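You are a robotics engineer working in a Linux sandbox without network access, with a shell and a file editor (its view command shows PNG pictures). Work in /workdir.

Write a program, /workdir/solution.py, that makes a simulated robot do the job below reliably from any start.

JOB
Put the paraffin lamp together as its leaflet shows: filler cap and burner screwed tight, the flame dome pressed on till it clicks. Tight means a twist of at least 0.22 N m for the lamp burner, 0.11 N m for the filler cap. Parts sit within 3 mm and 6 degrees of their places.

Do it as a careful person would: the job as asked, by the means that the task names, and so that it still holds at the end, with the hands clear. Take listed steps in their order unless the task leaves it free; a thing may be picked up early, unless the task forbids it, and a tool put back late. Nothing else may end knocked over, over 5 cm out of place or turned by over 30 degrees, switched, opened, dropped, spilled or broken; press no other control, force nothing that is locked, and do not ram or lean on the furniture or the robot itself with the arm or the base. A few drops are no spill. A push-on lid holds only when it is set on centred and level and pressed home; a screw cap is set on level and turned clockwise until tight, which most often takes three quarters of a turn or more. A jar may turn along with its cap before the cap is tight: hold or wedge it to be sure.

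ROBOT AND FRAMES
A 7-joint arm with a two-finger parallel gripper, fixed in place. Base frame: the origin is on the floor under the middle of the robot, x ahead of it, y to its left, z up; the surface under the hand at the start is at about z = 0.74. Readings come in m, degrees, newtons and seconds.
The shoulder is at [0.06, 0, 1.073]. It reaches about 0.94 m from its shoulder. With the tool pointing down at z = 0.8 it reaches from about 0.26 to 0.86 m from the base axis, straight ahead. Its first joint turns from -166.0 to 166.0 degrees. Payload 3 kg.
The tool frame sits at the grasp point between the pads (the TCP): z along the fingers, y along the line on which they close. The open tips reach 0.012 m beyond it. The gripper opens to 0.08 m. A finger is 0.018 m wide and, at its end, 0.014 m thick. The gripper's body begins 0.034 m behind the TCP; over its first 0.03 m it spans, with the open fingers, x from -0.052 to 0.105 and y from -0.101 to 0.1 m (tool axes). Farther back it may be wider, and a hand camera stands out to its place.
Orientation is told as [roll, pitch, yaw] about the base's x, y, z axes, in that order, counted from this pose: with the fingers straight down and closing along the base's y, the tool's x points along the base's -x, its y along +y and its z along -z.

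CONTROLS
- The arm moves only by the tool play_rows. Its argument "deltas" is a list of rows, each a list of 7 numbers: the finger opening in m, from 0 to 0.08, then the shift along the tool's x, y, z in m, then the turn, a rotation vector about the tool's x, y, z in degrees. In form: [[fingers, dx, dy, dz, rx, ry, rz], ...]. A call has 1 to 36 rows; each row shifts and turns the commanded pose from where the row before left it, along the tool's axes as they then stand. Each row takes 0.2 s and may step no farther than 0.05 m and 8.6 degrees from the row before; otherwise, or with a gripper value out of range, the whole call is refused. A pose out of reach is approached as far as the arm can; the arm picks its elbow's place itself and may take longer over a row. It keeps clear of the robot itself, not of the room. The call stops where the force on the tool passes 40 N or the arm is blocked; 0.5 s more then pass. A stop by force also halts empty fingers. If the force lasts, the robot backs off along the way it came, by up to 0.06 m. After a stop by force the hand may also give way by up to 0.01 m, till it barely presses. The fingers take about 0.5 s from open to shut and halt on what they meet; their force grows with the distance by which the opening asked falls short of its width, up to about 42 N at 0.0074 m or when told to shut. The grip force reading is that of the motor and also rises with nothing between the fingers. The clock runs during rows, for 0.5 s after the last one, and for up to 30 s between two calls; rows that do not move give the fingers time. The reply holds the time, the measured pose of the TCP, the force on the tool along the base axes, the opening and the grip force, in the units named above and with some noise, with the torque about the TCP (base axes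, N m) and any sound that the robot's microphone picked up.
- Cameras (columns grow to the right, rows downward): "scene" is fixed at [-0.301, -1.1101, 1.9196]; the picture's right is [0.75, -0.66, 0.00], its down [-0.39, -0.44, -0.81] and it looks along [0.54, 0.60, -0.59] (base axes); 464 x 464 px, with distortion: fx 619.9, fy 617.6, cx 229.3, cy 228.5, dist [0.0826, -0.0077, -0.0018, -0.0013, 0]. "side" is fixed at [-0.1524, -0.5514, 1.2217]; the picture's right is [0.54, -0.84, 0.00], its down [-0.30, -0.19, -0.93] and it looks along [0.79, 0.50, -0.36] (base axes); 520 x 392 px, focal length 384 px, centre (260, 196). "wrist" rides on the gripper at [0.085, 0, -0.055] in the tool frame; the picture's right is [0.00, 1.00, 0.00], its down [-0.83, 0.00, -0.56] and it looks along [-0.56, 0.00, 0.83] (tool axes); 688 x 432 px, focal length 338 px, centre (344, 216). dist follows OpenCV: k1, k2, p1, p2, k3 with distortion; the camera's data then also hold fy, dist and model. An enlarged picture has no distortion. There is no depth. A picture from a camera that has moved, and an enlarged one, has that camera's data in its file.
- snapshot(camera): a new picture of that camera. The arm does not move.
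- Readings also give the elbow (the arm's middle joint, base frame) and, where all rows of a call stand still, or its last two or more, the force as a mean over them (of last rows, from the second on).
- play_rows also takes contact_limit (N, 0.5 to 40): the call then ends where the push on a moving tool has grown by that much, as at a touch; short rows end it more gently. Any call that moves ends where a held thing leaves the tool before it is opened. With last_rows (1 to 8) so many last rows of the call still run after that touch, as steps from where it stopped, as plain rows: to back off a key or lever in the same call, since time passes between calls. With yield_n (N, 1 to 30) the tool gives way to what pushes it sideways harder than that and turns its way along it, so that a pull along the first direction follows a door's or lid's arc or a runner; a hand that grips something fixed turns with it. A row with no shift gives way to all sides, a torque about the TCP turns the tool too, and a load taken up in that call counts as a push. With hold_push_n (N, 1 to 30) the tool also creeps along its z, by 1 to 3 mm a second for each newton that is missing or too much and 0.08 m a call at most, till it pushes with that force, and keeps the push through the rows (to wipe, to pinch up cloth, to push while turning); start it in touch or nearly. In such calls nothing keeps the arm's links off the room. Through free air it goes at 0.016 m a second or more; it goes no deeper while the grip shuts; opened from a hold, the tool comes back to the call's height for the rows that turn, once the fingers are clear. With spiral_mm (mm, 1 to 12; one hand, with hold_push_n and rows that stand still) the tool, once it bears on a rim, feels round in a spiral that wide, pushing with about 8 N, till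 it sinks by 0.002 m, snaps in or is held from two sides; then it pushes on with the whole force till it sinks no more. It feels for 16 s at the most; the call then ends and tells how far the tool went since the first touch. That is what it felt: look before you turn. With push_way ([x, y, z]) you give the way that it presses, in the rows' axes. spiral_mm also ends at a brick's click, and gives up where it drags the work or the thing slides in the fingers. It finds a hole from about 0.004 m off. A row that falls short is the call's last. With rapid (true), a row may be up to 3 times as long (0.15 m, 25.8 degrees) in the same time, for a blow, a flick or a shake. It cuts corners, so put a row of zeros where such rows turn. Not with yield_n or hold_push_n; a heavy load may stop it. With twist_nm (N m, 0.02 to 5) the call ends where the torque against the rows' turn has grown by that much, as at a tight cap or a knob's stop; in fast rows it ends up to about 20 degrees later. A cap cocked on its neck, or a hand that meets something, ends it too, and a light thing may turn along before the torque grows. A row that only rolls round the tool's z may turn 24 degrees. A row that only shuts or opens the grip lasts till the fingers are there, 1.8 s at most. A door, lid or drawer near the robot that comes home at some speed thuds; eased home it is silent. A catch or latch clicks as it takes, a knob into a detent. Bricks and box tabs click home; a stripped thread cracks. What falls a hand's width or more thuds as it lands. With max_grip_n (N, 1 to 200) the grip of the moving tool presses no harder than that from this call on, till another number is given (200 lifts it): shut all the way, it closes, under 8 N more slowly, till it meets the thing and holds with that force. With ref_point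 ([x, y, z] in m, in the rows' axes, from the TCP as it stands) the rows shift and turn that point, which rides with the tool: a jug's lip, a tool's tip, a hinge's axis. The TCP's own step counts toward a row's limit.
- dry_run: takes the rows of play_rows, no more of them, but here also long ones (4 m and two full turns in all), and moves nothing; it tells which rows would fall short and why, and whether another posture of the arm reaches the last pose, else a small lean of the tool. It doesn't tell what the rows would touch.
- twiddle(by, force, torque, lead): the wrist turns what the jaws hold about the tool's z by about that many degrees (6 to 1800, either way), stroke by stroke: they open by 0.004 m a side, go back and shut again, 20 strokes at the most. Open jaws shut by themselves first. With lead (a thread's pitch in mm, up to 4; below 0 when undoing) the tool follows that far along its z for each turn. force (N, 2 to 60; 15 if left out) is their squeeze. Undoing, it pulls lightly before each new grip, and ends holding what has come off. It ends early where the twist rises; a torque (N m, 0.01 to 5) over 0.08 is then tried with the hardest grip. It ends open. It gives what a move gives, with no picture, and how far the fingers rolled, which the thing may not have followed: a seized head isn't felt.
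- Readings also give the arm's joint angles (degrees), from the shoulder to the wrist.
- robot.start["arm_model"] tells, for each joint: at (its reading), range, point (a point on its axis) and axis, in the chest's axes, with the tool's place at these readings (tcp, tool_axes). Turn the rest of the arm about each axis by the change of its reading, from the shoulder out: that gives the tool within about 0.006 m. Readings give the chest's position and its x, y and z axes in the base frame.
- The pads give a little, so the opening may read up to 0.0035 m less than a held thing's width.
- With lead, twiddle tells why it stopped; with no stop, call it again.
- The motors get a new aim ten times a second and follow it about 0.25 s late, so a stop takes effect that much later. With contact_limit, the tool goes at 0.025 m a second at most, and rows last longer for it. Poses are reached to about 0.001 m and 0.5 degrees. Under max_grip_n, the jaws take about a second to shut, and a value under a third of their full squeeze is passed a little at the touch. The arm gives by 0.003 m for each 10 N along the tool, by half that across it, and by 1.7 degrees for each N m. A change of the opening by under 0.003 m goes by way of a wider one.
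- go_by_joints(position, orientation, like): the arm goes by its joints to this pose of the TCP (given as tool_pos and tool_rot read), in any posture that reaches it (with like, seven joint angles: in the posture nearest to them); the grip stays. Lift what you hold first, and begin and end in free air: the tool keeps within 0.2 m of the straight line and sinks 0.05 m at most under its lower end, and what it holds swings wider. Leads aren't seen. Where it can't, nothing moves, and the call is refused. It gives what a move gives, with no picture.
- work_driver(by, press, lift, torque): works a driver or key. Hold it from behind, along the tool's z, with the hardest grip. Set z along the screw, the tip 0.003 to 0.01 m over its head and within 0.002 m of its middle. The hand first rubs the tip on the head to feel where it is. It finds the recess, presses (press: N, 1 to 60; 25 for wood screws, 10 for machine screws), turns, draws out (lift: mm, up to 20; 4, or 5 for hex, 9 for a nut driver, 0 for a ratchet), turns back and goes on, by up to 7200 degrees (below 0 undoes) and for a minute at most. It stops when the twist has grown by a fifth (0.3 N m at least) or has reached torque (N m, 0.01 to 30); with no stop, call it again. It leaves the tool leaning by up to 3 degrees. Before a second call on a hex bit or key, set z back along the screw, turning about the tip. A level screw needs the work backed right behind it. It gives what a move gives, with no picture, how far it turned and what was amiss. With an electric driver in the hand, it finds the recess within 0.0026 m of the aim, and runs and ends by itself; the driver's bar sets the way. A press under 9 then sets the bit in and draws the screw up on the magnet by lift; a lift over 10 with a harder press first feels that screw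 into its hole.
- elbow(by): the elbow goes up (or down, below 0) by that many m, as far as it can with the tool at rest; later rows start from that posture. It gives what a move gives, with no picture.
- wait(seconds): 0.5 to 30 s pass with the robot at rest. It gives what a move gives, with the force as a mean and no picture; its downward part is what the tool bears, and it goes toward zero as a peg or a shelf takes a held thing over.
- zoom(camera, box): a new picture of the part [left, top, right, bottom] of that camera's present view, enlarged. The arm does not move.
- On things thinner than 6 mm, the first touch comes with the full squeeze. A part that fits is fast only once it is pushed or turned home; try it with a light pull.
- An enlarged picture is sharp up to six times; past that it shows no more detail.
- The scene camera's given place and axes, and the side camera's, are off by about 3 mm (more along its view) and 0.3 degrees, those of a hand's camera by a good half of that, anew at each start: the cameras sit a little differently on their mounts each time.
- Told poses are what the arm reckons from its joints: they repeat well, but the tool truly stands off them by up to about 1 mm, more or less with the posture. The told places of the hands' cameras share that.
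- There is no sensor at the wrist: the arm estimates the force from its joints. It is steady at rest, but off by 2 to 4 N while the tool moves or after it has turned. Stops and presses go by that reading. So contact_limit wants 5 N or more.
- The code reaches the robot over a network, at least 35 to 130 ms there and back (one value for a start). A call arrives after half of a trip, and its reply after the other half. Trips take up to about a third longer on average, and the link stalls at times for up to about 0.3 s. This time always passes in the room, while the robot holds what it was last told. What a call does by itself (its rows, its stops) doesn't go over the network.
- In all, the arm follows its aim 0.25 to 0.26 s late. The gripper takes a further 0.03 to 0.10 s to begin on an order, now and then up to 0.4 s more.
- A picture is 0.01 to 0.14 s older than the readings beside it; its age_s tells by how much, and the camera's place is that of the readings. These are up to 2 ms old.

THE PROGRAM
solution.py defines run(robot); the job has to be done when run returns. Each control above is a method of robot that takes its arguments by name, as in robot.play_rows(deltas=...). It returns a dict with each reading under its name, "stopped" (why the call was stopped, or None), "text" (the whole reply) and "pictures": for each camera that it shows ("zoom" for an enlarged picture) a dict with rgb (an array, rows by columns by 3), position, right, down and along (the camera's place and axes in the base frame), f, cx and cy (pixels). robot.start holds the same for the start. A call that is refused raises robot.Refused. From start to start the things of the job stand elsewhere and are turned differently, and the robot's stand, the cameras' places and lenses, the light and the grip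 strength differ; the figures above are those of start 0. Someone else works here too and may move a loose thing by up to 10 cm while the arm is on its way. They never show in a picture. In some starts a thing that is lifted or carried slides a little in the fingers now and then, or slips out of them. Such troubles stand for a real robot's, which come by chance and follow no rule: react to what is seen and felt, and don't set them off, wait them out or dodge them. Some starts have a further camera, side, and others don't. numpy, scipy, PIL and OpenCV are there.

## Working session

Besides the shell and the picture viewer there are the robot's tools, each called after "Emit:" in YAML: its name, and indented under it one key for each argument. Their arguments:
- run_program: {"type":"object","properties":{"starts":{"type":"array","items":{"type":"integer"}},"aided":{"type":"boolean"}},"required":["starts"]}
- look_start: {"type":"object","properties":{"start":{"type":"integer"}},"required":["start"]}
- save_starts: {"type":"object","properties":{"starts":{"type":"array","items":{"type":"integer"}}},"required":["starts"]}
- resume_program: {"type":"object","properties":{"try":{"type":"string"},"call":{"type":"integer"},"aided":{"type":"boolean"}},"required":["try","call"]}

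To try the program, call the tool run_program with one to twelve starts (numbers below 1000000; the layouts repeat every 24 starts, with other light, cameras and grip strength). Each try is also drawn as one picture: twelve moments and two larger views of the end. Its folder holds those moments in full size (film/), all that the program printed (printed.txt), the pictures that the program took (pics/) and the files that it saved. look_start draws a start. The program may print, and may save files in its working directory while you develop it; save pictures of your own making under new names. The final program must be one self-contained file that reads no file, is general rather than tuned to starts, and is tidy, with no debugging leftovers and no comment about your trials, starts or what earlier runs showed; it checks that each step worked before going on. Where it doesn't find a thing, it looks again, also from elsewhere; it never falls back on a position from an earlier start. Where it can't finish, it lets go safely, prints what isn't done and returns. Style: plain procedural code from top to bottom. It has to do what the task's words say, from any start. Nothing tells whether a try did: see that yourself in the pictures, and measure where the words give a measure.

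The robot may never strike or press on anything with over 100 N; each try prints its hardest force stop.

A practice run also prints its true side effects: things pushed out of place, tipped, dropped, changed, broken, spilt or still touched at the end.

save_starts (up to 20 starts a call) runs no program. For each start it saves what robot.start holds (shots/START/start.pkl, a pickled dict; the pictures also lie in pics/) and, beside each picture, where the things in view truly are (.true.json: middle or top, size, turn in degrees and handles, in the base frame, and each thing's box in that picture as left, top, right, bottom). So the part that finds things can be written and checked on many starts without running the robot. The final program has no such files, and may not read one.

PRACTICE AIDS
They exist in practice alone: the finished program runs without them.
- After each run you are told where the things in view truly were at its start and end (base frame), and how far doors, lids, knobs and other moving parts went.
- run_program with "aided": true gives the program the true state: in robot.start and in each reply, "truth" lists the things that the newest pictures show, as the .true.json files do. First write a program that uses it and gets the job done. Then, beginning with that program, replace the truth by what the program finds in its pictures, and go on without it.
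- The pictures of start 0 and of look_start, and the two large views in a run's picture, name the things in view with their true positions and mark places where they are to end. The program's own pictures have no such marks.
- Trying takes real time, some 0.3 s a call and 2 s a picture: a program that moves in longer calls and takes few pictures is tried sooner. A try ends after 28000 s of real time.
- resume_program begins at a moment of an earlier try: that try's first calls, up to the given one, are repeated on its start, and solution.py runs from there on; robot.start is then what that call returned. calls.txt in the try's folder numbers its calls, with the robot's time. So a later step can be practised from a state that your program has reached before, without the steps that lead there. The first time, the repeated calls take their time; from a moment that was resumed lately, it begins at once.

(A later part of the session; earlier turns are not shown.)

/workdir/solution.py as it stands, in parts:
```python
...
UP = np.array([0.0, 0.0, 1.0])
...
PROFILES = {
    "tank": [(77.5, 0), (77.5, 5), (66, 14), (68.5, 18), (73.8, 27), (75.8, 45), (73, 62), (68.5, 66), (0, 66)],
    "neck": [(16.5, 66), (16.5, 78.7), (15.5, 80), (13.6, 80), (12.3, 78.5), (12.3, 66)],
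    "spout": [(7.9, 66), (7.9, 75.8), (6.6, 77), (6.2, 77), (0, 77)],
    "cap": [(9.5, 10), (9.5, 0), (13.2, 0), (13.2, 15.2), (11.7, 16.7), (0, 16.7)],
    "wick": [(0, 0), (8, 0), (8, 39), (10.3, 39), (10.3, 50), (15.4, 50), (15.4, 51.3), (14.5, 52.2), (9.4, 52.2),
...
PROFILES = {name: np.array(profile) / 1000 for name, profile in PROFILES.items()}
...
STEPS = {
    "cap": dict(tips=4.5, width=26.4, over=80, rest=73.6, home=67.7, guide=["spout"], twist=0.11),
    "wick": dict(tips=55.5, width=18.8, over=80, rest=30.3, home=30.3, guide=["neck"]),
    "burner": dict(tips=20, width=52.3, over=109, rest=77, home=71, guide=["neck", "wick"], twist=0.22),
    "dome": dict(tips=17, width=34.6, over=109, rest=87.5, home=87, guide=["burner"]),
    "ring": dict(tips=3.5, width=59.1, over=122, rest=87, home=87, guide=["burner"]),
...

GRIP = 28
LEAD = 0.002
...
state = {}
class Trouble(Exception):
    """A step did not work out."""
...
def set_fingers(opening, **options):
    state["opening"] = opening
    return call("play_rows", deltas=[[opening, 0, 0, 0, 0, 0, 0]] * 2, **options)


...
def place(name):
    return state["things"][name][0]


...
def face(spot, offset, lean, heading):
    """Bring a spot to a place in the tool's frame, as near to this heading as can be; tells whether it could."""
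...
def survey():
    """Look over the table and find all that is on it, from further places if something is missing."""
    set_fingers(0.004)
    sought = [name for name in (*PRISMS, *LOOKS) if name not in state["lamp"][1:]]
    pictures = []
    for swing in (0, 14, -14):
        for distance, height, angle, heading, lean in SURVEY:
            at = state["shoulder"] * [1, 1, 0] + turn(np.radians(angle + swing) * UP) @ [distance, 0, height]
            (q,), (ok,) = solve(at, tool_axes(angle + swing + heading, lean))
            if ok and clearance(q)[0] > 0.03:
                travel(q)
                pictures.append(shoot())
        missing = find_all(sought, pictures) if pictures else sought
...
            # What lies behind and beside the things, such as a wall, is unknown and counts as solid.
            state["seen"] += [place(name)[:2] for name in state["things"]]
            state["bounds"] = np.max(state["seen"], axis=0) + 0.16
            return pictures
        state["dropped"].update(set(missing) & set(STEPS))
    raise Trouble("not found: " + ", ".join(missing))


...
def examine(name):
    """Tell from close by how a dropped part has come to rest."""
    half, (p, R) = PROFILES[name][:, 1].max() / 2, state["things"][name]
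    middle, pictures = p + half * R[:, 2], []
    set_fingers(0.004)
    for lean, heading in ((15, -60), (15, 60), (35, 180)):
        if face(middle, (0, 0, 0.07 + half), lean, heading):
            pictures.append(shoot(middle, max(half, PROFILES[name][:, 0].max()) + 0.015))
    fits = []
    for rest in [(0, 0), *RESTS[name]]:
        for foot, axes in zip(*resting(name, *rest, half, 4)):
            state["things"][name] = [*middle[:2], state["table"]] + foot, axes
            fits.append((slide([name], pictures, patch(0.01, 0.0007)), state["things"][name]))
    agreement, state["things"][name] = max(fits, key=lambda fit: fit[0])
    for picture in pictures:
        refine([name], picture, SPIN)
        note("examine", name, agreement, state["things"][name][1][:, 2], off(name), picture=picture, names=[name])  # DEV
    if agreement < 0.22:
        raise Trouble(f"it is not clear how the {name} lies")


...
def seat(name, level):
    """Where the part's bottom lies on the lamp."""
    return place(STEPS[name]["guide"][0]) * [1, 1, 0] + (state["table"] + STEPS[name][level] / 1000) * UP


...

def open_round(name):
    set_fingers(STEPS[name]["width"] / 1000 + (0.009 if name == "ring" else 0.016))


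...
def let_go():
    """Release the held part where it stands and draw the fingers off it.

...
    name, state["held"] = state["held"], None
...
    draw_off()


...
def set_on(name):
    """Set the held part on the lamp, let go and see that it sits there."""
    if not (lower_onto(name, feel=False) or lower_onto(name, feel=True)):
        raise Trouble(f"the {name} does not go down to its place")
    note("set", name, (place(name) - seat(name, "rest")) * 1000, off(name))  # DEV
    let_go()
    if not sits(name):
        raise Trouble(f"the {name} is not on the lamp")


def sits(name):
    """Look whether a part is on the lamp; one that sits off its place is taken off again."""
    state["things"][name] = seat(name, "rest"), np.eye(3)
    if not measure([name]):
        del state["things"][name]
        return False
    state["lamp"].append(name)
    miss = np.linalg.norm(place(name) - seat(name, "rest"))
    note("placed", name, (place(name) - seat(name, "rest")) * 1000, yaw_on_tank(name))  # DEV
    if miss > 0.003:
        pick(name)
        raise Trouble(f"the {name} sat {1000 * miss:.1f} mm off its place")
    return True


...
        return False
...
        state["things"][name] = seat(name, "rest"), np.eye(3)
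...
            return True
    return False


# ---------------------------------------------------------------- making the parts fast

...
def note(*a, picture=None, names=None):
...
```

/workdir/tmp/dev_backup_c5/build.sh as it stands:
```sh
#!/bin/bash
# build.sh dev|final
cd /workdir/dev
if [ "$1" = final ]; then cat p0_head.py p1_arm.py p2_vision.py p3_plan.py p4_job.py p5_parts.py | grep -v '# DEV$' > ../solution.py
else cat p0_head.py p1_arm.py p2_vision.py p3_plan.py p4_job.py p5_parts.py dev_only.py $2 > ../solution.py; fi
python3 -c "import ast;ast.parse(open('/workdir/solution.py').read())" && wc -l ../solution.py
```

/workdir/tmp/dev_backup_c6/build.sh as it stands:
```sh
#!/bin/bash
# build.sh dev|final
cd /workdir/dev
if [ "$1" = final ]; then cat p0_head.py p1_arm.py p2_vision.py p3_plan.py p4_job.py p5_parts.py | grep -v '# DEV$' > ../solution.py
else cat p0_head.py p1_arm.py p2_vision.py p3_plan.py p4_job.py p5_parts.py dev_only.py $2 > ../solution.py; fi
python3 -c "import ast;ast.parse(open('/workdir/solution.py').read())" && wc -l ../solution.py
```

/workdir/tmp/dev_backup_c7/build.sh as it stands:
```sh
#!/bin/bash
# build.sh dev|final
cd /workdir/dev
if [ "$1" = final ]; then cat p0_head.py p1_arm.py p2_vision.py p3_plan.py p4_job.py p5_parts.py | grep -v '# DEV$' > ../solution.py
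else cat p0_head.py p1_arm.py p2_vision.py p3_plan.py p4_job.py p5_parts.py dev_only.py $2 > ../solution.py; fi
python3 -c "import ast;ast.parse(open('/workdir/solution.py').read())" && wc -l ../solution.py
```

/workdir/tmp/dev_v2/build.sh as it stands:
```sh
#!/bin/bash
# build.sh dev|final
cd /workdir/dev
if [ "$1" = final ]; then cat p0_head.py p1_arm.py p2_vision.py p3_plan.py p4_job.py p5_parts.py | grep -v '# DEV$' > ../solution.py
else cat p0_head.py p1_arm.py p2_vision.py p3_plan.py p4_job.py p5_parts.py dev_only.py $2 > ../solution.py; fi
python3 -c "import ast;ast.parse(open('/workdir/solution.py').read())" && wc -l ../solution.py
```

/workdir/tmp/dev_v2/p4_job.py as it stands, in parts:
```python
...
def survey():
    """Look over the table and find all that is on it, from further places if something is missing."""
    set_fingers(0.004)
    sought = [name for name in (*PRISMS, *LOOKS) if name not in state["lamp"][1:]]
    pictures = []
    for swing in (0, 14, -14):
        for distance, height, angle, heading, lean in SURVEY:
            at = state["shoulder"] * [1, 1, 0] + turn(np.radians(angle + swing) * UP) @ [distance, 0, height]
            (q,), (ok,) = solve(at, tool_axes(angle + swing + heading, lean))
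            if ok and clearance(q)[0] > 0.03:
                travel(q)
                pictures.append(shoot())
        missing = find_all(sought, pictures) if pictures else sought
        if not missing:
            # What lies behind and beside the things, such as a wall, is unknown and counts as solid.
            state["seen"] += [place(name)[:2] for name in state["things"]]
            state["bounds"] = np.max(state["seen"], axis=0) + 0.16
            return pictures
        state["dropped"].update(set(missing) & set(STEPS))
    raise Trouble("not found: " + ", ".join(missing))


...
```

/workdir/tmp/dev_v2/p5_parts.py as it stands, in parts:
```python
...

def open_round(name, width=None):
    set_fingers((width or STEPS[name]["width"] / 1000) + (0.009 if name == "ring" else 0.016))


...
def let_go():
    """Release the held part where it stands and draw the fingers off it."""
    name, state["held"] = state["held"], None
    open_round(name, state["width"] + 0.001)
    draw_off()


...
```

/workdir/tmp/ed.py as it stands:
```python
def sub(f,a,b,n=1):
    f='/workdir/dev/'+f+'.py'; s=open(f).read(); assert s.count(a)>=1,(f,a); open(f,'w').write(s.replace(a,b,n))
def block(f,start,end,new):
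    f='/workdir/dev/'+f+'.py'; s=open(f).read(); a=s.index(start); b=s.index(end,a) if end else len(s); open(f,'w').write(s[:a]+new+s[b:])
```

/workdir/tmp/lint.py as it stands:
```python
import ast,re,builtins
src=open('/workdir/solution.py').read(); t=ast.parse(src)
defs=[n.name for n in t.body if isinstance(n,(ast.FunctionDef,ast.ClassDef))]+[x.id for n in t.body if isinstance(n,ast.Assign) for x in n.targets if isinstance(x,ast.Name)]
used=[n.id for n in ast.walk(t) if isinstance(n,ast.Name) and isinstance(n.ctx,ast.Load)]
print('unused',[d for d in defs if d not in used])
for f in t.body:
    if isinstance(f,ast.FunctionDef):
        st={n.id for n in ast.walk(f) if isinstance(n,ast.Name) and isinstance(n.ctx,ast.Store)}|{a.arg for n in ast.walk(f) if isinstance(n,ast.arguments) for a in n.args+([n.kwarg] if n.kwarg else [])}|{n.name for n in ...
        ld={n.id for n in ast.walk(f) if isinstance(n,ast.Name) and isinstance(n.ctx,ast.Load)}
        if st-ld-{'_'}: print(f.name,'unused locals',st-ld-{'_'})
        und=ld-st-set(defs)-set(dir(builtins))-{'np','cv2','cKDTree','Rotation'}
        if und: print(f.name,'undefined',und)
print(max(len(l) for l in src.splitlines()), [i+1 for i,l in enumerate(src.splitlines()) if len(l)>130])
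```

```bash
cd /workdir/tmp; python3 - <<'E'
from ed import *
sub('p5_parts','''def open_round(name, width=None):
    set_fingers((width or STEPS[name]["width"] / 1000) + (0.009 if name == "ring" else 0.016))''','''def open_round(name):
    set_fingers(STEPS[name]["width"] / 1000 + (0.009 if name == "ring" else 0.016))''')
sub('p5_parts','''    """Release the held part where it stands and draw the fingers off it."""
    name, state["held"] = state["held"], None
    open_round(name, state["width"] + 0.001)
''','''    """Release the held part where it stands and draw the fingers off it.

    In the ring they open only a little, or their backs would take hold of its outer flange."""
    name, state["held"] = state["held"], None
    set_fingers(state["width"] + (0.0055 if name == "ring" else 0.017))
    note("let go", name, state["width"] * 1000, state["reading"]["width"] * 1000, state["reading"]["force"])  # DEV
''')
sub('p5_parts','''        raise Trouble(f"the {name} sat {1000 * miss:.1f} mm off its place")
    return True
''','''        raise Trouble(f"the {name} sat {1000 * miss:.1f} mm off its place")
    return True


def sits_after_all(missing):
    """If only the part that is due next is missing from the table, look for it on the lamp, from several sides."""
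    due = [name for name in STEPS if name not in state["lamp"]][:1]
    if missing != due or not state["calibrated"]:
        return False
    name, half = due[0], PROFILES[due[0]][:, 1].max() / 2
    for heading in (0, 120, -120):
        state["things"][name] = seat(name, "rest"), np.eye(3)
        if face(place(name) + half * UP, (0, 0, 0.06 + half), 0, heading) and sits(name):
            return True
    return False
''')
sub('p4_job','''        if not missing:
            # What lies''','''        if not missing or swing and sits_after_all(missing):
            # What lies''')
E
grep -n "open_round(" ../dev/p*.py; grep -n "survey()" ../dev/p*.py
cat > ../dev/x.py <<'E'

_sits = sits
FAKED = set()
def sits(name):
    if name in ('ring', 'chimney', 'shade') and name not in FAKED:
        FAKED.add(name); note('FAKE not on lamp', name); del state['things'][name]
        return False
    return _sits(name)
E
cd ..; dev/build.sh final; python3 tmp/lint.py; cp solution.py tmp/final_v3.py; dev/build.sh dev x.py
```

```text
../dev/p5_parts.py:30:def open_round(name):
../dev/p5_parts.py:89:    open_round(name)
../dev/p5_parts.py:474:    open_round(name)
../dev/p5_parts.py:513:    open_round(name)
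../dev/p5_parts.py:694:        open_round(lost)
../dev/p4_job.py:5:def survey():
../dev/p5_parts.py:273:        survey()
../dev/p5_parts.py:343:        survey()
../dev/p5_parts.py:705:                calibrate(survey())
../dev/p5_parts.py:707:                survey()
1608 ../solution.py
unused ['run']
sweep unused locals {'score'}
131 [650]
1706 ../solution.py
```

Emit:
run_program:
  starts: [6000]
  aided: true

```text
start 6000: the program ran to its end; ended at 1337 s after 768 calls; force stops 0; side effects: none; picture: runs/068_start6000/film.png
truly, at the start (base frame, m): lamp tank middle [0.835, 0.095, 0.78], turned -95.0 degrees; wick tube middle [0.695, -0.204, 0.78], turned 178.0 degrees; shade ring middle [0.558, -0.034, 0.746], turned -96.0 degrees; lamp chimney middle [0.911, -0.101, 0.807], turned 113.0 degrees; lamp shade middle [0.599, 0.313, 0.782], turned -147.0 degrees; filler cap middle [0.67, -0.47, 0.749], turned 44.0 degrees; lamp burner middle [0.534, -0.3, 0.799], turned -62.0 degrees; flame dome middle [0.67, -0.13, 0.757], turned -54.0 degrees
truly, at the end (base frame, m): lamp tank middle [0.832, 0.098, 0.78], turned -103.0 degrees; wick tube middle [0.832, 0.098, 0.809], turned -171.0 degrees; shade ring middle [0.832, 0.099, 0.833], turned -87.0 degrees; lamp chimney middle [0.832, 0.099, 0.894], turned 120.0 degrees; lamp shade middle [0.599, 0.313, 0.782], turned -147.0 degrees; filler cap middle [0.819, 0.045, 0.816], turned 78.0 degrees; lamp burner middle [0.832, 0.098, 0.826], turned -44.0 degrees; flame dome middle [0.832, 0.098, 0.844], turned -27.0 degrees
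dome: the dome is not where it was seen
ring: the ring is not on the lamp
ring: the ring has slipped out of the fingers
chimney: the chimney is not on the lamp
chimney: the hand can't get at the chimney
chimney: it is not clear how the chimney lies
chimney: the hand can't get at the fallen chimney
chimney: the hand can't get at the chimney
chimney: it is not clear how the chimney lies
Not done: chimney, shade
```

```bash
cd /workdir; cp tmp/final_v3.py solution.py; d=$(ls -d runs/*start6000 | tail -1); echo $d; cat $d/printed.txt; grep -E "STOP|TROUBLE|FAKE|let go|placed|HEARD|CAUGHT" $d/log.txt | cut -c1-200; sed -n '/FAKE not on lamp ring/,/placed ring/p' $d/log.txt | grep -v travel | cut -c1-160
```

```text
runs/068_start6000
dome: the dome is not where it was seen
ring: the ring is not on the lamp
ring: the ring has slipped out of the fingers
chimney: the chimney is not on the lamp
chimney: the hand can't get at the chimney
chimney: it is not clear how the chimney lies
chimney: the hand can't get at the fallen chimney
chimney: the hand can't get at the chimney
chimney: it is not clear how the chimney lies
Not done: chimney, shade
77 t105 let go cap 26.4 43.3 (-0.1 0 0.1)
79 t106 placed cap [-0.039 -0.345 0] (182 -95)
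156 t252 let go wick 18.2 35.2 (-1.1 -0.1 0)
158 t254 placed wick [0.704 0.144 0] (292 -95)
190 t293 let go burner 52.9 70.4 (0.8 -0.9 0.7)
192 t295 placed burner [-0.073 0.38 0] (77 -95)
336 t519 TROUBLE the dome is not where it was seen
388 t596 let go dome 33.7 50.5 (-0.3 -0.5 0.6)
390 t598 placed dome [-0.84 0.169 0] (76 -103)
397 t608 HEARD snap play_rows
436 t656 let go ring 59.3 65.3 (0 0.9 -0.2)
437 t658 FAKE not on lamp ring
437 t658 TROUBLE the ring is not on the lamp
483 t744 placed ring [-2.5 -1.8 0] (16 -103)
500 t761 STOP play_rows stopped in row 8: the held thing left the tool; the commanded pose is now the measured one
500 t761 TROUBLE the ring has slipped out of the fingers
504 t765 placed ring [-2.2 -1.4 0] (16 -103)
560 t846 let go chimney 36.6 53.6 (-0.1 -1.5 0.8)
561 t847 FAKE not on lamp chimney
561 t847 TROUBLE the chimney is not on the lamp
593 t922 TROUBLE the hand can't get at the chimney
637 t1024 TROUBLE it is not clear how the chimney lies
682 t1128 TROUBLE the hand can't get at the fallen chimney
718 t1224 TROUBLE the hand can't get at the chimney
764 t1326 TROUBLE it is not clear how the chimney lies
437 t658 FAKE not on lamp ring
437 t658 TROUBLE the ring is not on the lamp
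459 t691 prism leaflet [0.938 -0.38 0.737] -104 0.725
459 t691 prism holder [0.518 -0.26 0.737] 294 0.674
459 t691 found tank 0.576 0.385 err[2. 3.] 5 [0 0 1]
459 t691 found shade 0.761 0.416 err[-0.5  4.5] 5 [0 0 1]
459 t691 found ring 0.129 0.0556 err[151.5  21. ] 4 [0 0 1]
459 t691 found chimney 0.477 0.492 err[2.  4.5] 5 [0 0 1]
479 t726 prism leaflet [0.938 -0.38 0.737] -104 0.767
479 t726 prism holder [0.514 -0.26 0.737] 297 0.72
479 t726 found tank 0.551 0.318 err[1.5 4. ] 5 [0 0 1]
479 t726 found shade 0.769 0.432 err[0.5 3.5] 5 [0 0 1]
479 t726 found ring 0.0869 0.0573 err[153.   28.5] 4 [0 0 1]
479 t726 found chimney 0.51 0.516 err[1.5 4.5] 5 [0 0 1]
483 t744 measure (ring) 0.768 0.638 [-2.5 -1.8 0] err[-0.1  2.3] fit45
483 t744 placed ring [-2.5 -1.8 0] (16 -103)
```

```bash
cd /workdir/tmp; python3 - <<'E'
from ed import *
sub('p4_job','''        if not missing or swing and sits_after_all(missing):''','''        if not missing:''')
block('p5_parts','def sits_after_all(missing):','# ---------------------------------------------------------------- making the parts fast','''def sits_after_all(name):
    """Look again for a part on the lamp, from other sides and with the fingers shut."""
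    half = PROFILES[name][:, 1].max() / 2
    set_fingers(0.004)
    for lean, heading in CLOSE_VIEWS:
        state["things"][name] = seat(name, "rest"), np.eye(3)
        if face(place(name) + half * UP, (0, 0, 0.07 + half), lean, heading) and sits(name):
            return True
    return False


''')
sub('p5_parts','''    if not sits(name):
        raise Trouble(f"the {name} is not on the lamp")''','''    if not (sits(name) or sits_after_all(name)):
        raise Trouble(f"the {name} is not on the lamp")''')
sub('p4_job','''in ((15, -60), (15, 60), (35, 180)):''','''in CLOSE_VIEWS:''')
sub('p0_head','''GRIP = 28''','''# Views of a single part from close by: lean, heading.
CLOSE_VIEWS = [(15, -60), (15, 60), (35, 180)]

GRIP = 28''')
E
cd ..; dev/build.sh final; python3 tmp/lint.py; cp solution.py tmp/final_v3.py; diff tmp/final_v2.py solution.py
for d in runs/064* runs/065* runs/066* runs/068*; do echo $d $(stat -c %y $d/pics/000_wrist.png | cut -c12-19) $(stat -c %y $d/pics/005_wrist.png | cut -c12-19) $(stat -c %y $d/film.png | cut -c12-19); done
```

```text
1609 ../solution.py
unused ['run']
sweep unused locals {'score'}
131 [653]
108a109,111
> # Views of a single part from close by: lean, heading.
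> CLOSE_VIEWS = [(15, -60), (15, 60), (35, 180)]
> 
831c834
<     for lean, heading in ((15, -60), (15, 60), (35, 180)):
---
>     for lean, heading in CLOSE_VIEWS:
908,909c911,912
< def open_round(name, width=None):
<     set_fingers((width or STEPS[name]["width"] / 1000) + (0.009 if name == "ring" else 0.016))
---
> def open_round(name):
>     set_fingers(STEPS[name]["width"] / 1000 + (0.009 if name == "ring" else 0.016))
1057c1060,1062
<     """Release the held part where it stands and draw the fingers off it."""
---
>     """Release the held part where it stands and draw the fingers off it.
> 
>     In the ring they open only a little, or their backs would take hold of its outer flange."""
1059c1064
<     open_round(name, state["width"] + 0.001)
---
>     set_fingers(state["width"] + (0.0055 if name == "ring" else 0.017))
1290c1295
<     if not sits(name):
---
>     if not (sits(name) or sits_after_all(name)):
1305a1311,1321
> 
> 
> def sits_after_all(name):
>     """Look again for a part on the lamp, from other sides and with the fingers shut."""
>     half = PROFILES[name][:, 1].max() / 2
>     set_fingers(0.004)
>     for lean, heading in CLOSE_VIEWS:
>         state["things"][name] = seat(name, "rest"), np.eye(3)
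>         if face(place(name) + half * UP, (0, 0, 0.07 + half), lean, heading) and sits(name):
>             return True
>     return False
runs/064_start20 00:00:00 00:00:00
runs/064_start21 00:00:00 00:00:00 00:00:00
runs/064_start22 00:00:00 00:00:00 00:00:00
runs/064_start23 00:00:00 00:00:00
runs/065_start1000 00:00:00 00:00:00 00:00:00
runs/065_start1003 00:00:00 00:00:00
runs/065_start2004 00:00:00 00:00:00 00:00:00
runs/065_start3005 00:00:00 00:00:00
runs/066_start4014 00:00:00 00:00:00
runs/066_start5002 00:00:00 00:00:00 00:00:00
runs/066_start6000 00:00:00 00:00:00 00:00:00
runs/066_start7022 00:00:00 00:00:00 00:00:00
runs/068_start6000 00:00:00 00:00:00 00:00:00
stat: cannot statx 'runs/064_start20/pics/005_wrist.png': No such file or directory
stat: cannot statx 'runs/064_start23/pics/005_wrist.png': No such file or directory
stat: cannot statx 'runs/065_start1003/pics/005_wrist.png': No such file or directory
stat: cannot statx 'runs/065_start3005/pics/005_wrist.png': No such file or directory
stat: cannot statx 'runs/066_start4014/pics/005_wrist.png': No such file or directory
```

Emit:
run_program:
  starts: [9000,9001,9003,9007,9011]

```text
start 9000: the program ran to its end; ended at 607 s after 434 calls; force stops 0; side effects: none; picture: runs/069_start9000/film.png
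truly, at the start (base frame, m): lamp tank middle [0.835, 0.095, 0.78], turned -95.0 degrees; wick tube middle [0.695, -0.204, 0.78], turned 178.0 degrees; shade ring middle [0.558, -0.034, 0.746], turned -96.0 degrees; lamp chimney middle [0.911, -0.101, 0.807], turned 113.0 degrees; lamp shade middle [0.599, 0.313, 0.782], turned -147.0 degrees; filler cap middle [0.67, -0.47, 0.749], turned 44.0 degrees; lamp burner middle [0.534, -0.3, 0.799], turned -62.0 degrees; flame dome middle [0.67, -0.13, 0.757], turned -54.0 degrees; wooden wick holder middle [0.515, -0.265, 0.768], turned -62.0 degrees
truly, at the end (base frame, m): lamp tank middle [0.835, 0.094, 0.78], turned -97.0 degrees; wick tube middle [0.834, 0.094, 0.809], turned -165.0 degrees; shade ring middle [0.834, 0.094, 0.833], turned -87.0 degrees; lamp chimney middle [0.834, 0.095, 0.894], turned 123.0 degrees; lamp shade middle [0.833, 0.093, 0.871], turned -176.0 degrees; filler cap middle [0.828, 0.039, 0.816], turned 81.0 degrees; lamp burner middle [0.835, 0.094, 0.826], turned -41.0 degrees; flame dome middle [0.835, 0.094, 0.844], turned -33.0 degrees
The lamp is put together.

start 9001: the program ran to its end; ended at 731 s after 531 calls; force stops 0; side effects: none; picture: runs/069_start9001/film.png
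truly, at the start (base frame, m): lamp tank middle [0.662, -0.142, 0.78], turned 179.0 degrees; wick tube middle [0.773, -0.265, 0.78], turned 79.0 degrees; shade ring middle [0.653, 0.029, 0.746], turned -22.0 degrees; lamp chimney middle [0.761, -0.371, 0.807], turned 81.0 degrees; lamp shade middle [0.693, 0.232, 0.782], turned 28.0 degrees; filler cap middle [0.8, -0.041, 0.749], turned 67.0 degrees; lamp burner middle [0.627, -0.38, 0.799], turned -75.0 degrees; flame dome middle [0.832, -0.148, 0.757], turned 115.0 degrees
truly, at the end (base frame, m): lamp tank middle [0.661, -0.14, 0.78], turned 175.0 degrees; wick tube middle [0.661, -0.14, 0.809], turned 86.0 degrees; shade ring middle [0.662, -0.14, 0.833], turned -45.0 degrees; lamp chimney middle [0.661, -0.139, 0.894], turned 98.0 degrees; lamp shade middle [0.663, -0.141, 0.871], turned -2.0 degrees; filler cap middle [0.606, -0.135, 0.816], turned 56.0 degrees; lamp burner middle [0.661, -0.14, 0.826], turned -73.0 degrees; flame dome middle [0.661, -0.14, 0.844], turned 114.0 degrees
The lamp is put together.

start 9003: the program ran to its end; ended at 794 s after 593 calls; force stops 0; side effects: none; picture: runs/069_start9003/film.png
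truly, at the start (base frame, m): lamp tank middle [0.617, -0.135, 0.78], turned -116.0 degrees; wick tube middle [0.683, -0.286, 0.78], turned -81.0 degrees; shade ring middle [0.566, 0.099, 0.746], turned 23.0 degrees; lamp chimney middle [0.729, 0.031, 0.807], turned 46.0 degrees; lamp shade middle [0.697, 0.3, 0.782], turned 133.0 degrees; filler cap middle [0.708, -0.388, 0.749], turned 177.0 degrees; lamp burner middle [0.497, -0.415, 0.799], turned -55.0 degrees; flame dome middle [0.794, -0.059, 0.757], turned 122.0 degrees; wooden wick holder middle [0.474, -0.382, 0.768], turned -55.0 degrees
truly, at the end (base frame, m): lamp tank middle [0.616, -0.135, 0.78], turned -118.0 degrees; wick tube middle [0.616, -0.135, 0.809], turned -73.0 degrees; shade ring middle [0.615, -0.135, 0.833], turned -17.0 degrees; lamp chimney middle [0.615, -0.135, 0.894], turned 26.0 degrees; lamp shade middle [0.615, -0.136, 0.871], turned 89.0 degrees; filler cap middle [0.59, -0.184, 0.816], turned -146.0 degrees; lamp burner middle [0.616, -0.135, 0.826], turned -42.0 degrees; flame dome middle [0.616, -0.135, 0.844], turned 112.0 degrees
ring: the lamp is not where it was seen
The lamp is put together.

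start 9007: the program ran to its end; ended at 605 s after 398 calls; force stops 0; side effects: none; picture: runs/069_start9007/film.png
truly, at the start (base frame, m): lamp tank middle [0.531, -0.101, 0.78], turned -78.0 degrees; wick tube middle [0.492, -0.52, 0.78], turned -150.0 degrees; shade ring middle [0.738, -0.134, 0.746], turned 20.0 degrees; lamp chimney middle [0.781, 0.054, 0.807], turned 13.0 degrees; lamp shade middle [0.65, 0.122, 0.782], turned 136.0 degrees; filler cap middle [0.406, -0.275, 0.749], turned -35.0 degrees; lamp burner middle [0.69, -0.417, 0.799], turned -107.0 degrees; flame dome middle [0.837, -0.354, 0.757], turned 143.0 degrees; wooden wick holder middle [0.702, -0.379, 0.768], turned -107.0 degrees
truly, at the end (base frame, m): lamp tank middle [0.53, -0.102, 0.78], turned -80.0 degrees; wick tube middle [0.53, -0.102, 0.809], turned -111.0 degrees; shade ring middle [0.53, -0.101, 0.833], turned 20.0 degrees; lamp chimney middle [0.53, -0.101, 0.894], turned -4.0 degrees; lamp shade middle [0.531, -0.101, 0.871], turned 115.0 degrees; filler cap middle [0.539, -0.156, 0.816], turned -17.0 degrees; lamp burner middle [0.53, -0.102, 0.826], turned -104.0 degrees; flame dome middle [0.53, -0.102, 0.844], turned 93.0 degrees
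The lamp is put together.

start 9011: the program ran to its end; ended at 582 s after 415 calls; force stops 0; side effects: none; picture: runs/069_start9011/film.png
truly, at the start (base frame, m): lamp tank middle [0.778, -0.009, 0.78], turned 10.0 degrees; wick tube middle [0.685, -0.163, 0.78], turned -53.0 degrees; shade ring middle [0.541, -0.058, 0.746], turned 2.0 degrees; lamp chimney middle [0.732, 0.189, 0.807], turned -70.0 degrees; lamp shade middle [0.779, 0.322, 0.782], turned 138.0 degrees; filler cap middle [0.763, -0.153, 0.749], turned -160.0 degrees; lamp burner middle [0.626, -0.4, 0.799], turned -118.0 degrees; flame dome middle [0.889, -0.196, 0.757], turned -41.0 degrees
truly, at the end (base frame, m): lamp tank middle [0.778, -0.008, 0.78], turned 10.0 degrees; wick tube middle [0.778, -0.008, 0.809], turned -44.0 degrees; shade ring middle [0.778, -0.007, 0.833], turned 2.0 degrees; lamp chimney middle [0.778, -0.008, 0.894], turned -90.0 degrees; lamp shade middle [0.777, -0.007, 0.871], turned 128.0 degrees; filler cap middle [0.832, 0.001, 0.816], turned 159.0 degrees; lamp burner middle [0.778, -0.008, 0.826], turned -102.0 degrees; flame dome middle [0.778, -0.008, 0.844], turned -31.0 degrees
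The lamp is put together.
```

```bash
cd /workdir; cmp solution.py tmp/final_v3.py
```

```text
(no output)
```

Emit:
run_program:
  starts: [9002,9004,9008,9009,9013]

```text
start 9002: the program ran to its end; ended at 599 s after 435 calls; force stops 0; side effects: none; picture: runs/070_start9002/film.png
truly, at the start (base frame, m): lamp tank middle [0.665, -0.044, 0.78], turned 171.0 degrees; wick tube middle [0.639, -0.205, 0.78], turned -66.0 degrees; shade ring middle [0.583, 0.127, 0.746], turned 177.0 degrees; lamp chimney middle [0.459, -0.056, 0.807], turned -110.0 degrees; lamp shade middle [0.707, 0.416, 0.782], turned -122.0 degrees; filler cap middle [0.656, -0.279, 0.749], turned -97.0 degrees; lamp burner middle [0.532, -0.329, 0.799], turned -86.0 degrees; flame dome middle [0.313, -0.269, 0.757], turned 51.0 degrees; wooden wick holder middle [0.529, -0.289, 0.768], turned -86.0 degrees
truly, at the end (base frame, m): lamp tank middle [0.664, -0.044, 0.78], turned 170.0 degrees; wick tube middle [0.664, -0.044, 0.809], turned -58.0 degrees; shade ring middle [0.664, -0.044, 0.833], turned 157.0 degrees; lamp chimney middle [0.664, -0.044, 0.894], turned -108.0 degrees; lamp shade middle [0.664, -0.044, 0.871], turned -142.0 degrees; filler cap middle [0.61, -0.034, 0.816], turned -77.0 degrees; lamp burner middle [0.664, -0.044, 0.826], turned -73.0 degrees; flame dome middle [0.664, -0.044, 0.844], turned 91.0 degrees
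The lamp is put together.

start 9004: the program ran to its end; ended at 716 s after 488 calls; force stops 0; side effects: none; picture: runs/070_start9004/film.png
truly, at the start (base frame, m): lamp tank middle [0.718, -0.301, 0.78], turned 86.0 degrees; wick tube middle [0.753, -0.51, 0.78], turned -23.0 degrees; shade ring middle [0.49, -0.133, 0.746], turned -84.0 degrees; lamp chimney middle [0.676, -0.167, 0.807], turned -77.0 degrees; lamp shade middle [0.796, 0.061, 0.782], turned 71.0 degrees; filler cap middle [0.657, -0.514, 0.749], turned -15.0 degrees; lamp burner middle [0.476, -0.447, 0.799], turned -113.0 degrees; flame dome middle [0.832, -0.128, 0.757], turned 13.0 degrees; wooden wick holder middle [0.491, -0.41, 0.768], turned -113.0 degrees
truly, at the end (base frame, m): lamp tank middle [0.718, -0.299, 0.78], turned 82.0 degrees; wick tube middle [0.718, -0.299, 0.809], turned -17.0 degrees; shade ring middle [0.718, -0.298, 0.833], turned -95.0 degrees; lamp chimney middle [0.718, -0.299, 0.894], turned -88.0 degrees; lamp shade middle [0.719, -0.298, 0.871], turned 41.0 degrees; filler cap middle [0.725, -0.244, 0.816], turned 1.0 degrees; lamp burner middle [0.718, -0.299, 0.826], turned -114.0 degrees; flame dome middle [0.718, -0.299, 0.844], turned 20.0 degrees
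dome: the dome is not where it was seen
The lamp is put together.

start 9008: the program ran to its end; ended at 1109 s after 771 calls; force stops 0; side effects: none; picture: runs/070_start9008/film.png
truly, at the start (base frame, m): lamp tank middle [0.572, -0.002, 0.78], turned -9.0 degrees; wick tube middle [0.501, -0.399, 0.78], turned 6.0 degrees; shade ring middle [0.794, 0.076, 0.746], turned -92.0 degrees; lamp chimney middle [0.629, 0.167, 0.807], turned 17.0 degrees; lamp shade middle [0.693, 0.383, 0.782], turned -109.0 degrees; filler cap middle [0.721, -0.048, 0.749], turned 76.0 degrees; lamp burner middle [0.436, -0.234, 0.799], turned -96.0 degrees; flame dome middle [0.521, 0.136, 0.757], turned -138.0 degrees; wooden wick holder middle [0.44, -0.194, 0.768], turned -96.0 degrees
truly, at the end (base frame, m): lamp tank middle [0.572, -0.004, 0.78], turned -11.0 degrees; wick tube middle [0.572, -0.004, 0.809], turned 52.0 degrees; shade ring middle [0.572, -0.003, 0.833], turned -103.0 degrees; lamp chimney middle [0.572, -0.004, 0.894], turned -4.0 degrees; lamp shade middle [0.572, -0.004, 0.871], turned -133.0 degrees; filler cap middle [0.626, -0.014, 0.816], turned 75.0 degrees; lamp burner middle [0.572, -0.004, 0.826], turned -77.0 degrees; flame dome middle [0.572, -0.004, 0.844], turned -168.0 degrees
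wick: the wick has slipped out of the fingers
shade: the shade has slipped out of the fingers
The lamp is put together.

start 9009: the program ran to its end; ended at 1165 s after 773 calls; force stops 0; side effects: none; picture: runs/070_start9009/film.png
truly, at the start (base frame, m): lamp tank middle [0.756, -0.202, 0.78], turned 180.0 degrees; wick tube middle [0.779, -0.515, 0.78], turned 150.0 degrees; shade ring middle [0.485, -0.077, 0.746], turned -64.0 degrees; lamp chimney middle [0.786, 0.007, 0.807], turned -170.0 degrees; lamp shade middle [0.833, 0.154, 0.782], turned 63.0 degrees; filler cap middle [0.855, -0.03, 0.749], turned 116.0 degrees; lamp burner middle [0.656, -0.427, 0.799], turned -101.0 degrees; flame dome middle [0.613, -0.189, 0.757], turned -8.0 degrees; wooden wick holder middle [0.664, -0.388, 0.768], turned -101.0 degrees
truly, at the end (base frame, m): lamp tank middle [0.755, -0.202, 0.78], turned 179.0 degrees; wick tube middle [0.755, -0.202, 0.809], turned 150.0 degrees; shade ring middle [0.755, -0.202, 0.833], turned -70.0 degrees; lamp chimney middle [0.755, -0.201, 0.894], turned 167.0 degrees; lamp shade middle [0.756, -0.201, 0.871], turned 49.0 degrees; filler cap middle [0.7, -0.201, 0.816], turned 104.0 degrees; lamp burner middle [0.755, -0.202, 0.826], turned -97.0 degrees; flame dome middle [0.755, -0.202, 0.844], turned 8.0 degrees
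wick: the wick has slipped out of the fingers
dome: the dome is not where it was seen
ring: the ring has slipped out of the fingers
ring: the ring has slipped out of the fingers
chimney: the chimney has slipped out of the fingers
The lamp is put together.

start 9013: the program ran to its end; ended at 724 s after 516 calls; force stops 0; side effects: none; picture: runs/070_start9013/film.png
truly, at the start (base frame, m): lamp tank middle [0.692, -0.089, 0.78], turned -94.0 degrees; wick tube middle [0.801, -0.284, 0.78], turned 89.0 degrees; shade ring middle [0.511, 0.067, 0.746], turned -102.0 degrees; lamp chimney middle [0.537, -0.128, 0.807], turned 173.0 degrees; lamp shade middle [0.564, 0.281, 0.782], turned -50.0 degrees; filler cap middle [0.799, -0.228, 0.749], turned -170.0 degrees; lamp burner middle [0.574, -0.332, 0.799], turned -60.0 degrees; flame dome middle [0.741, -0.234, 0.757], turned 58.0 degrees
truly, at the end (base frame, m): lamp tank middle [0.692, -0.091, 0.78], turned -96.0 degrees; wick tube middle [0.692, -0.091, 0.809], turned 97.0 degrees; shade ring middle [0.691, -0.09, 0.833], turned -122.0 degrees; lamp chimney middle [0.692, -0.09, 0.894], turned -177.0 degrees; lamp shade middle [0.692, -0.09, 0.871], turned -100.0 degrees; filler cap middle [0.686, -0.145, 0.816], turned -159.0 degrees; lamp burner middle [0.692, -0.091, 0.826], turned -59.0 degrees; flame dome middle [0.692, -0.091, 0.844], turned 67.0 degrees
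The lamp is put together.
```

```bash
cd /workdir; cmp solution.py tmp/final_v3.py && cmp solution.py runs/070_start9013/solution.py && echo same; grep -nE "DEV|open\(|pickle|truth|note\(|imwrite|start [0-9]" solution.py; python3 - <<'E'
from PIL import Image
import glob
fs=[sorted(glob.glob(d+'/film/*.png'))[-1] for d in sorted(glob.glob('runs/069*')+glob.glob('runs/070*'))]
ims=[Image.open(f).convert('RGB') for f in fs]
w=400; h=int(ims[0].size[1]*w/ims[0].size[0])
M=Image.new('RGB',(w*5,h*2))
for i,im in enumerate(ims): M.paste(im.resize((w,h)),((i%5)*w,(i//5)*h))
M.save('tmp/ends_v3.png')
E
```

```text
same
```

View /workdir/tmp/ends_v3.png

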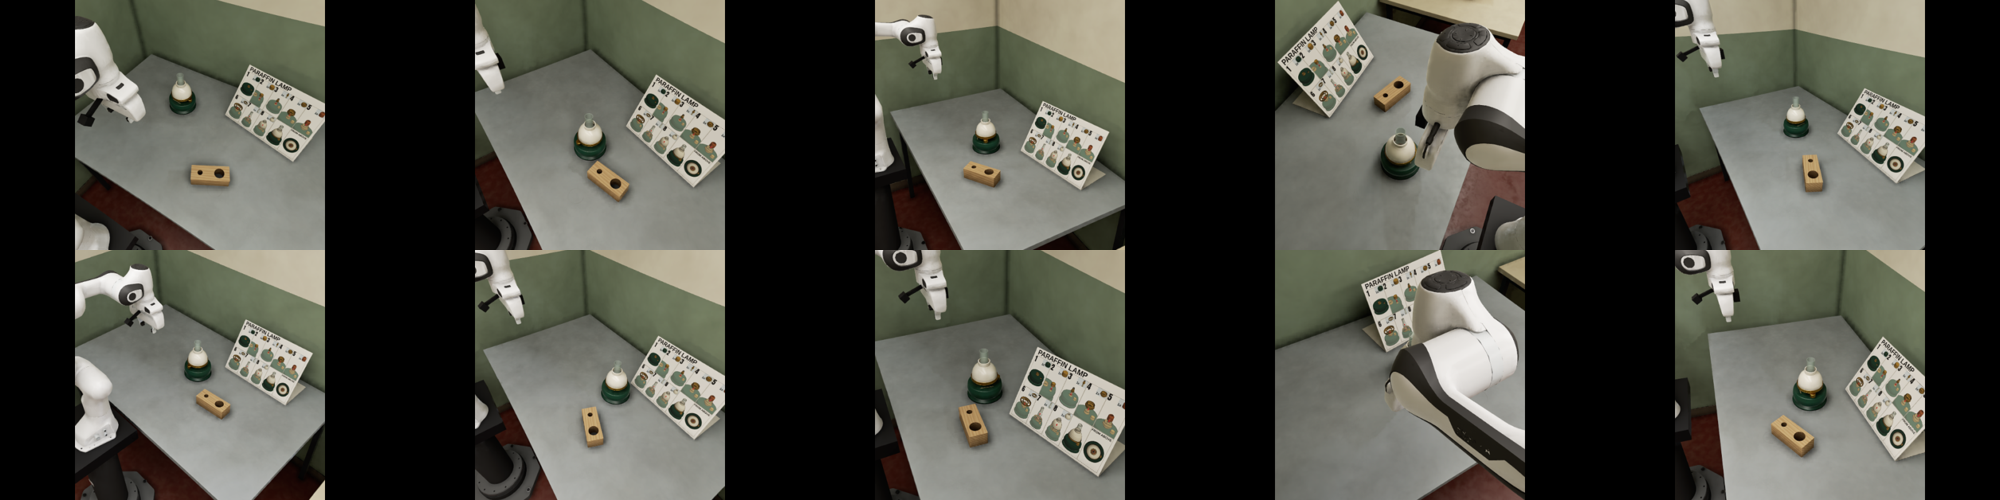

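View /workdir/runs/070_start9009/film.png

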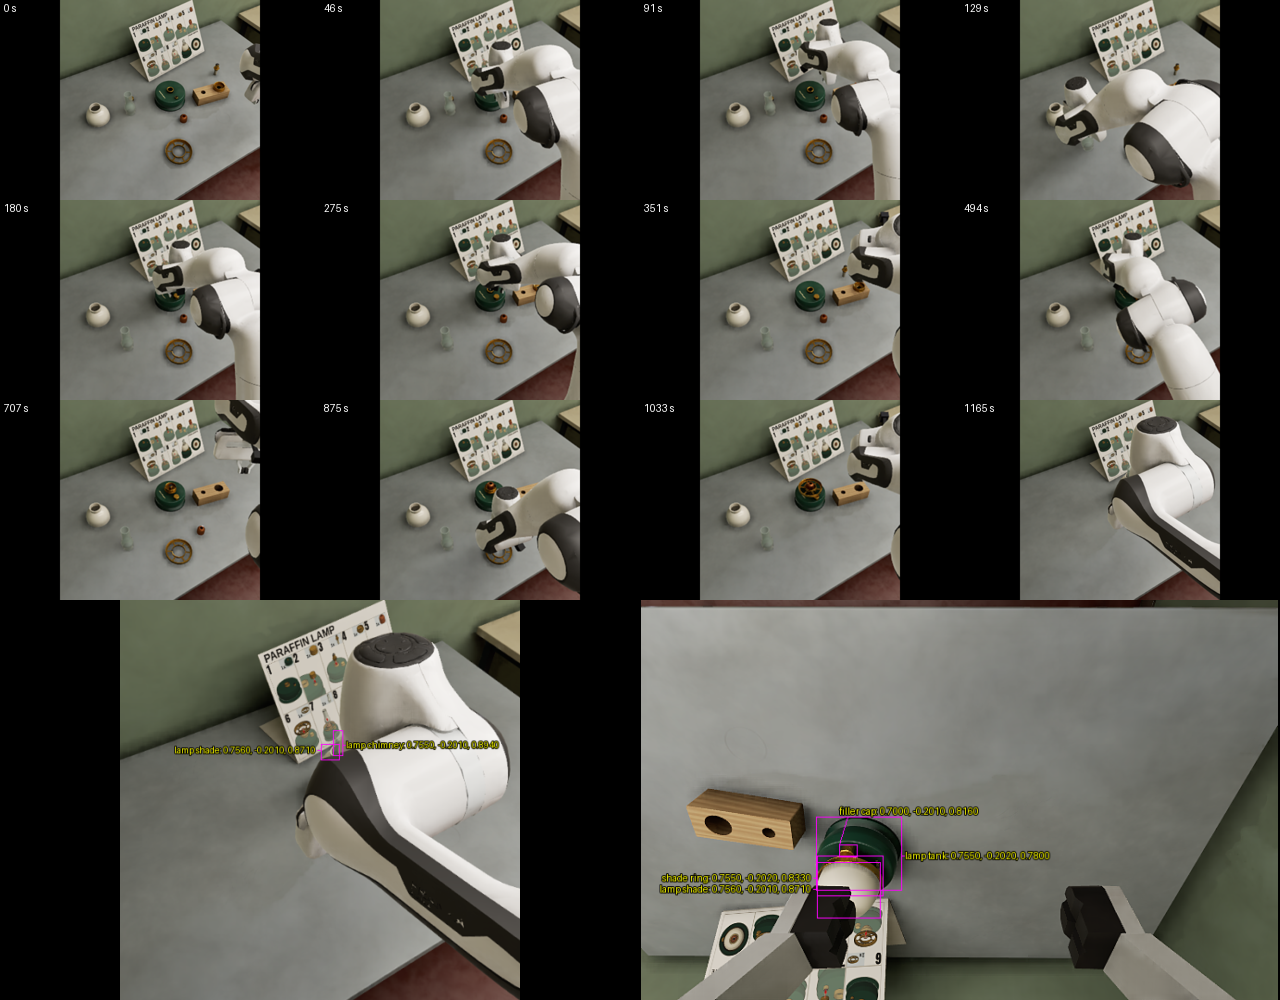

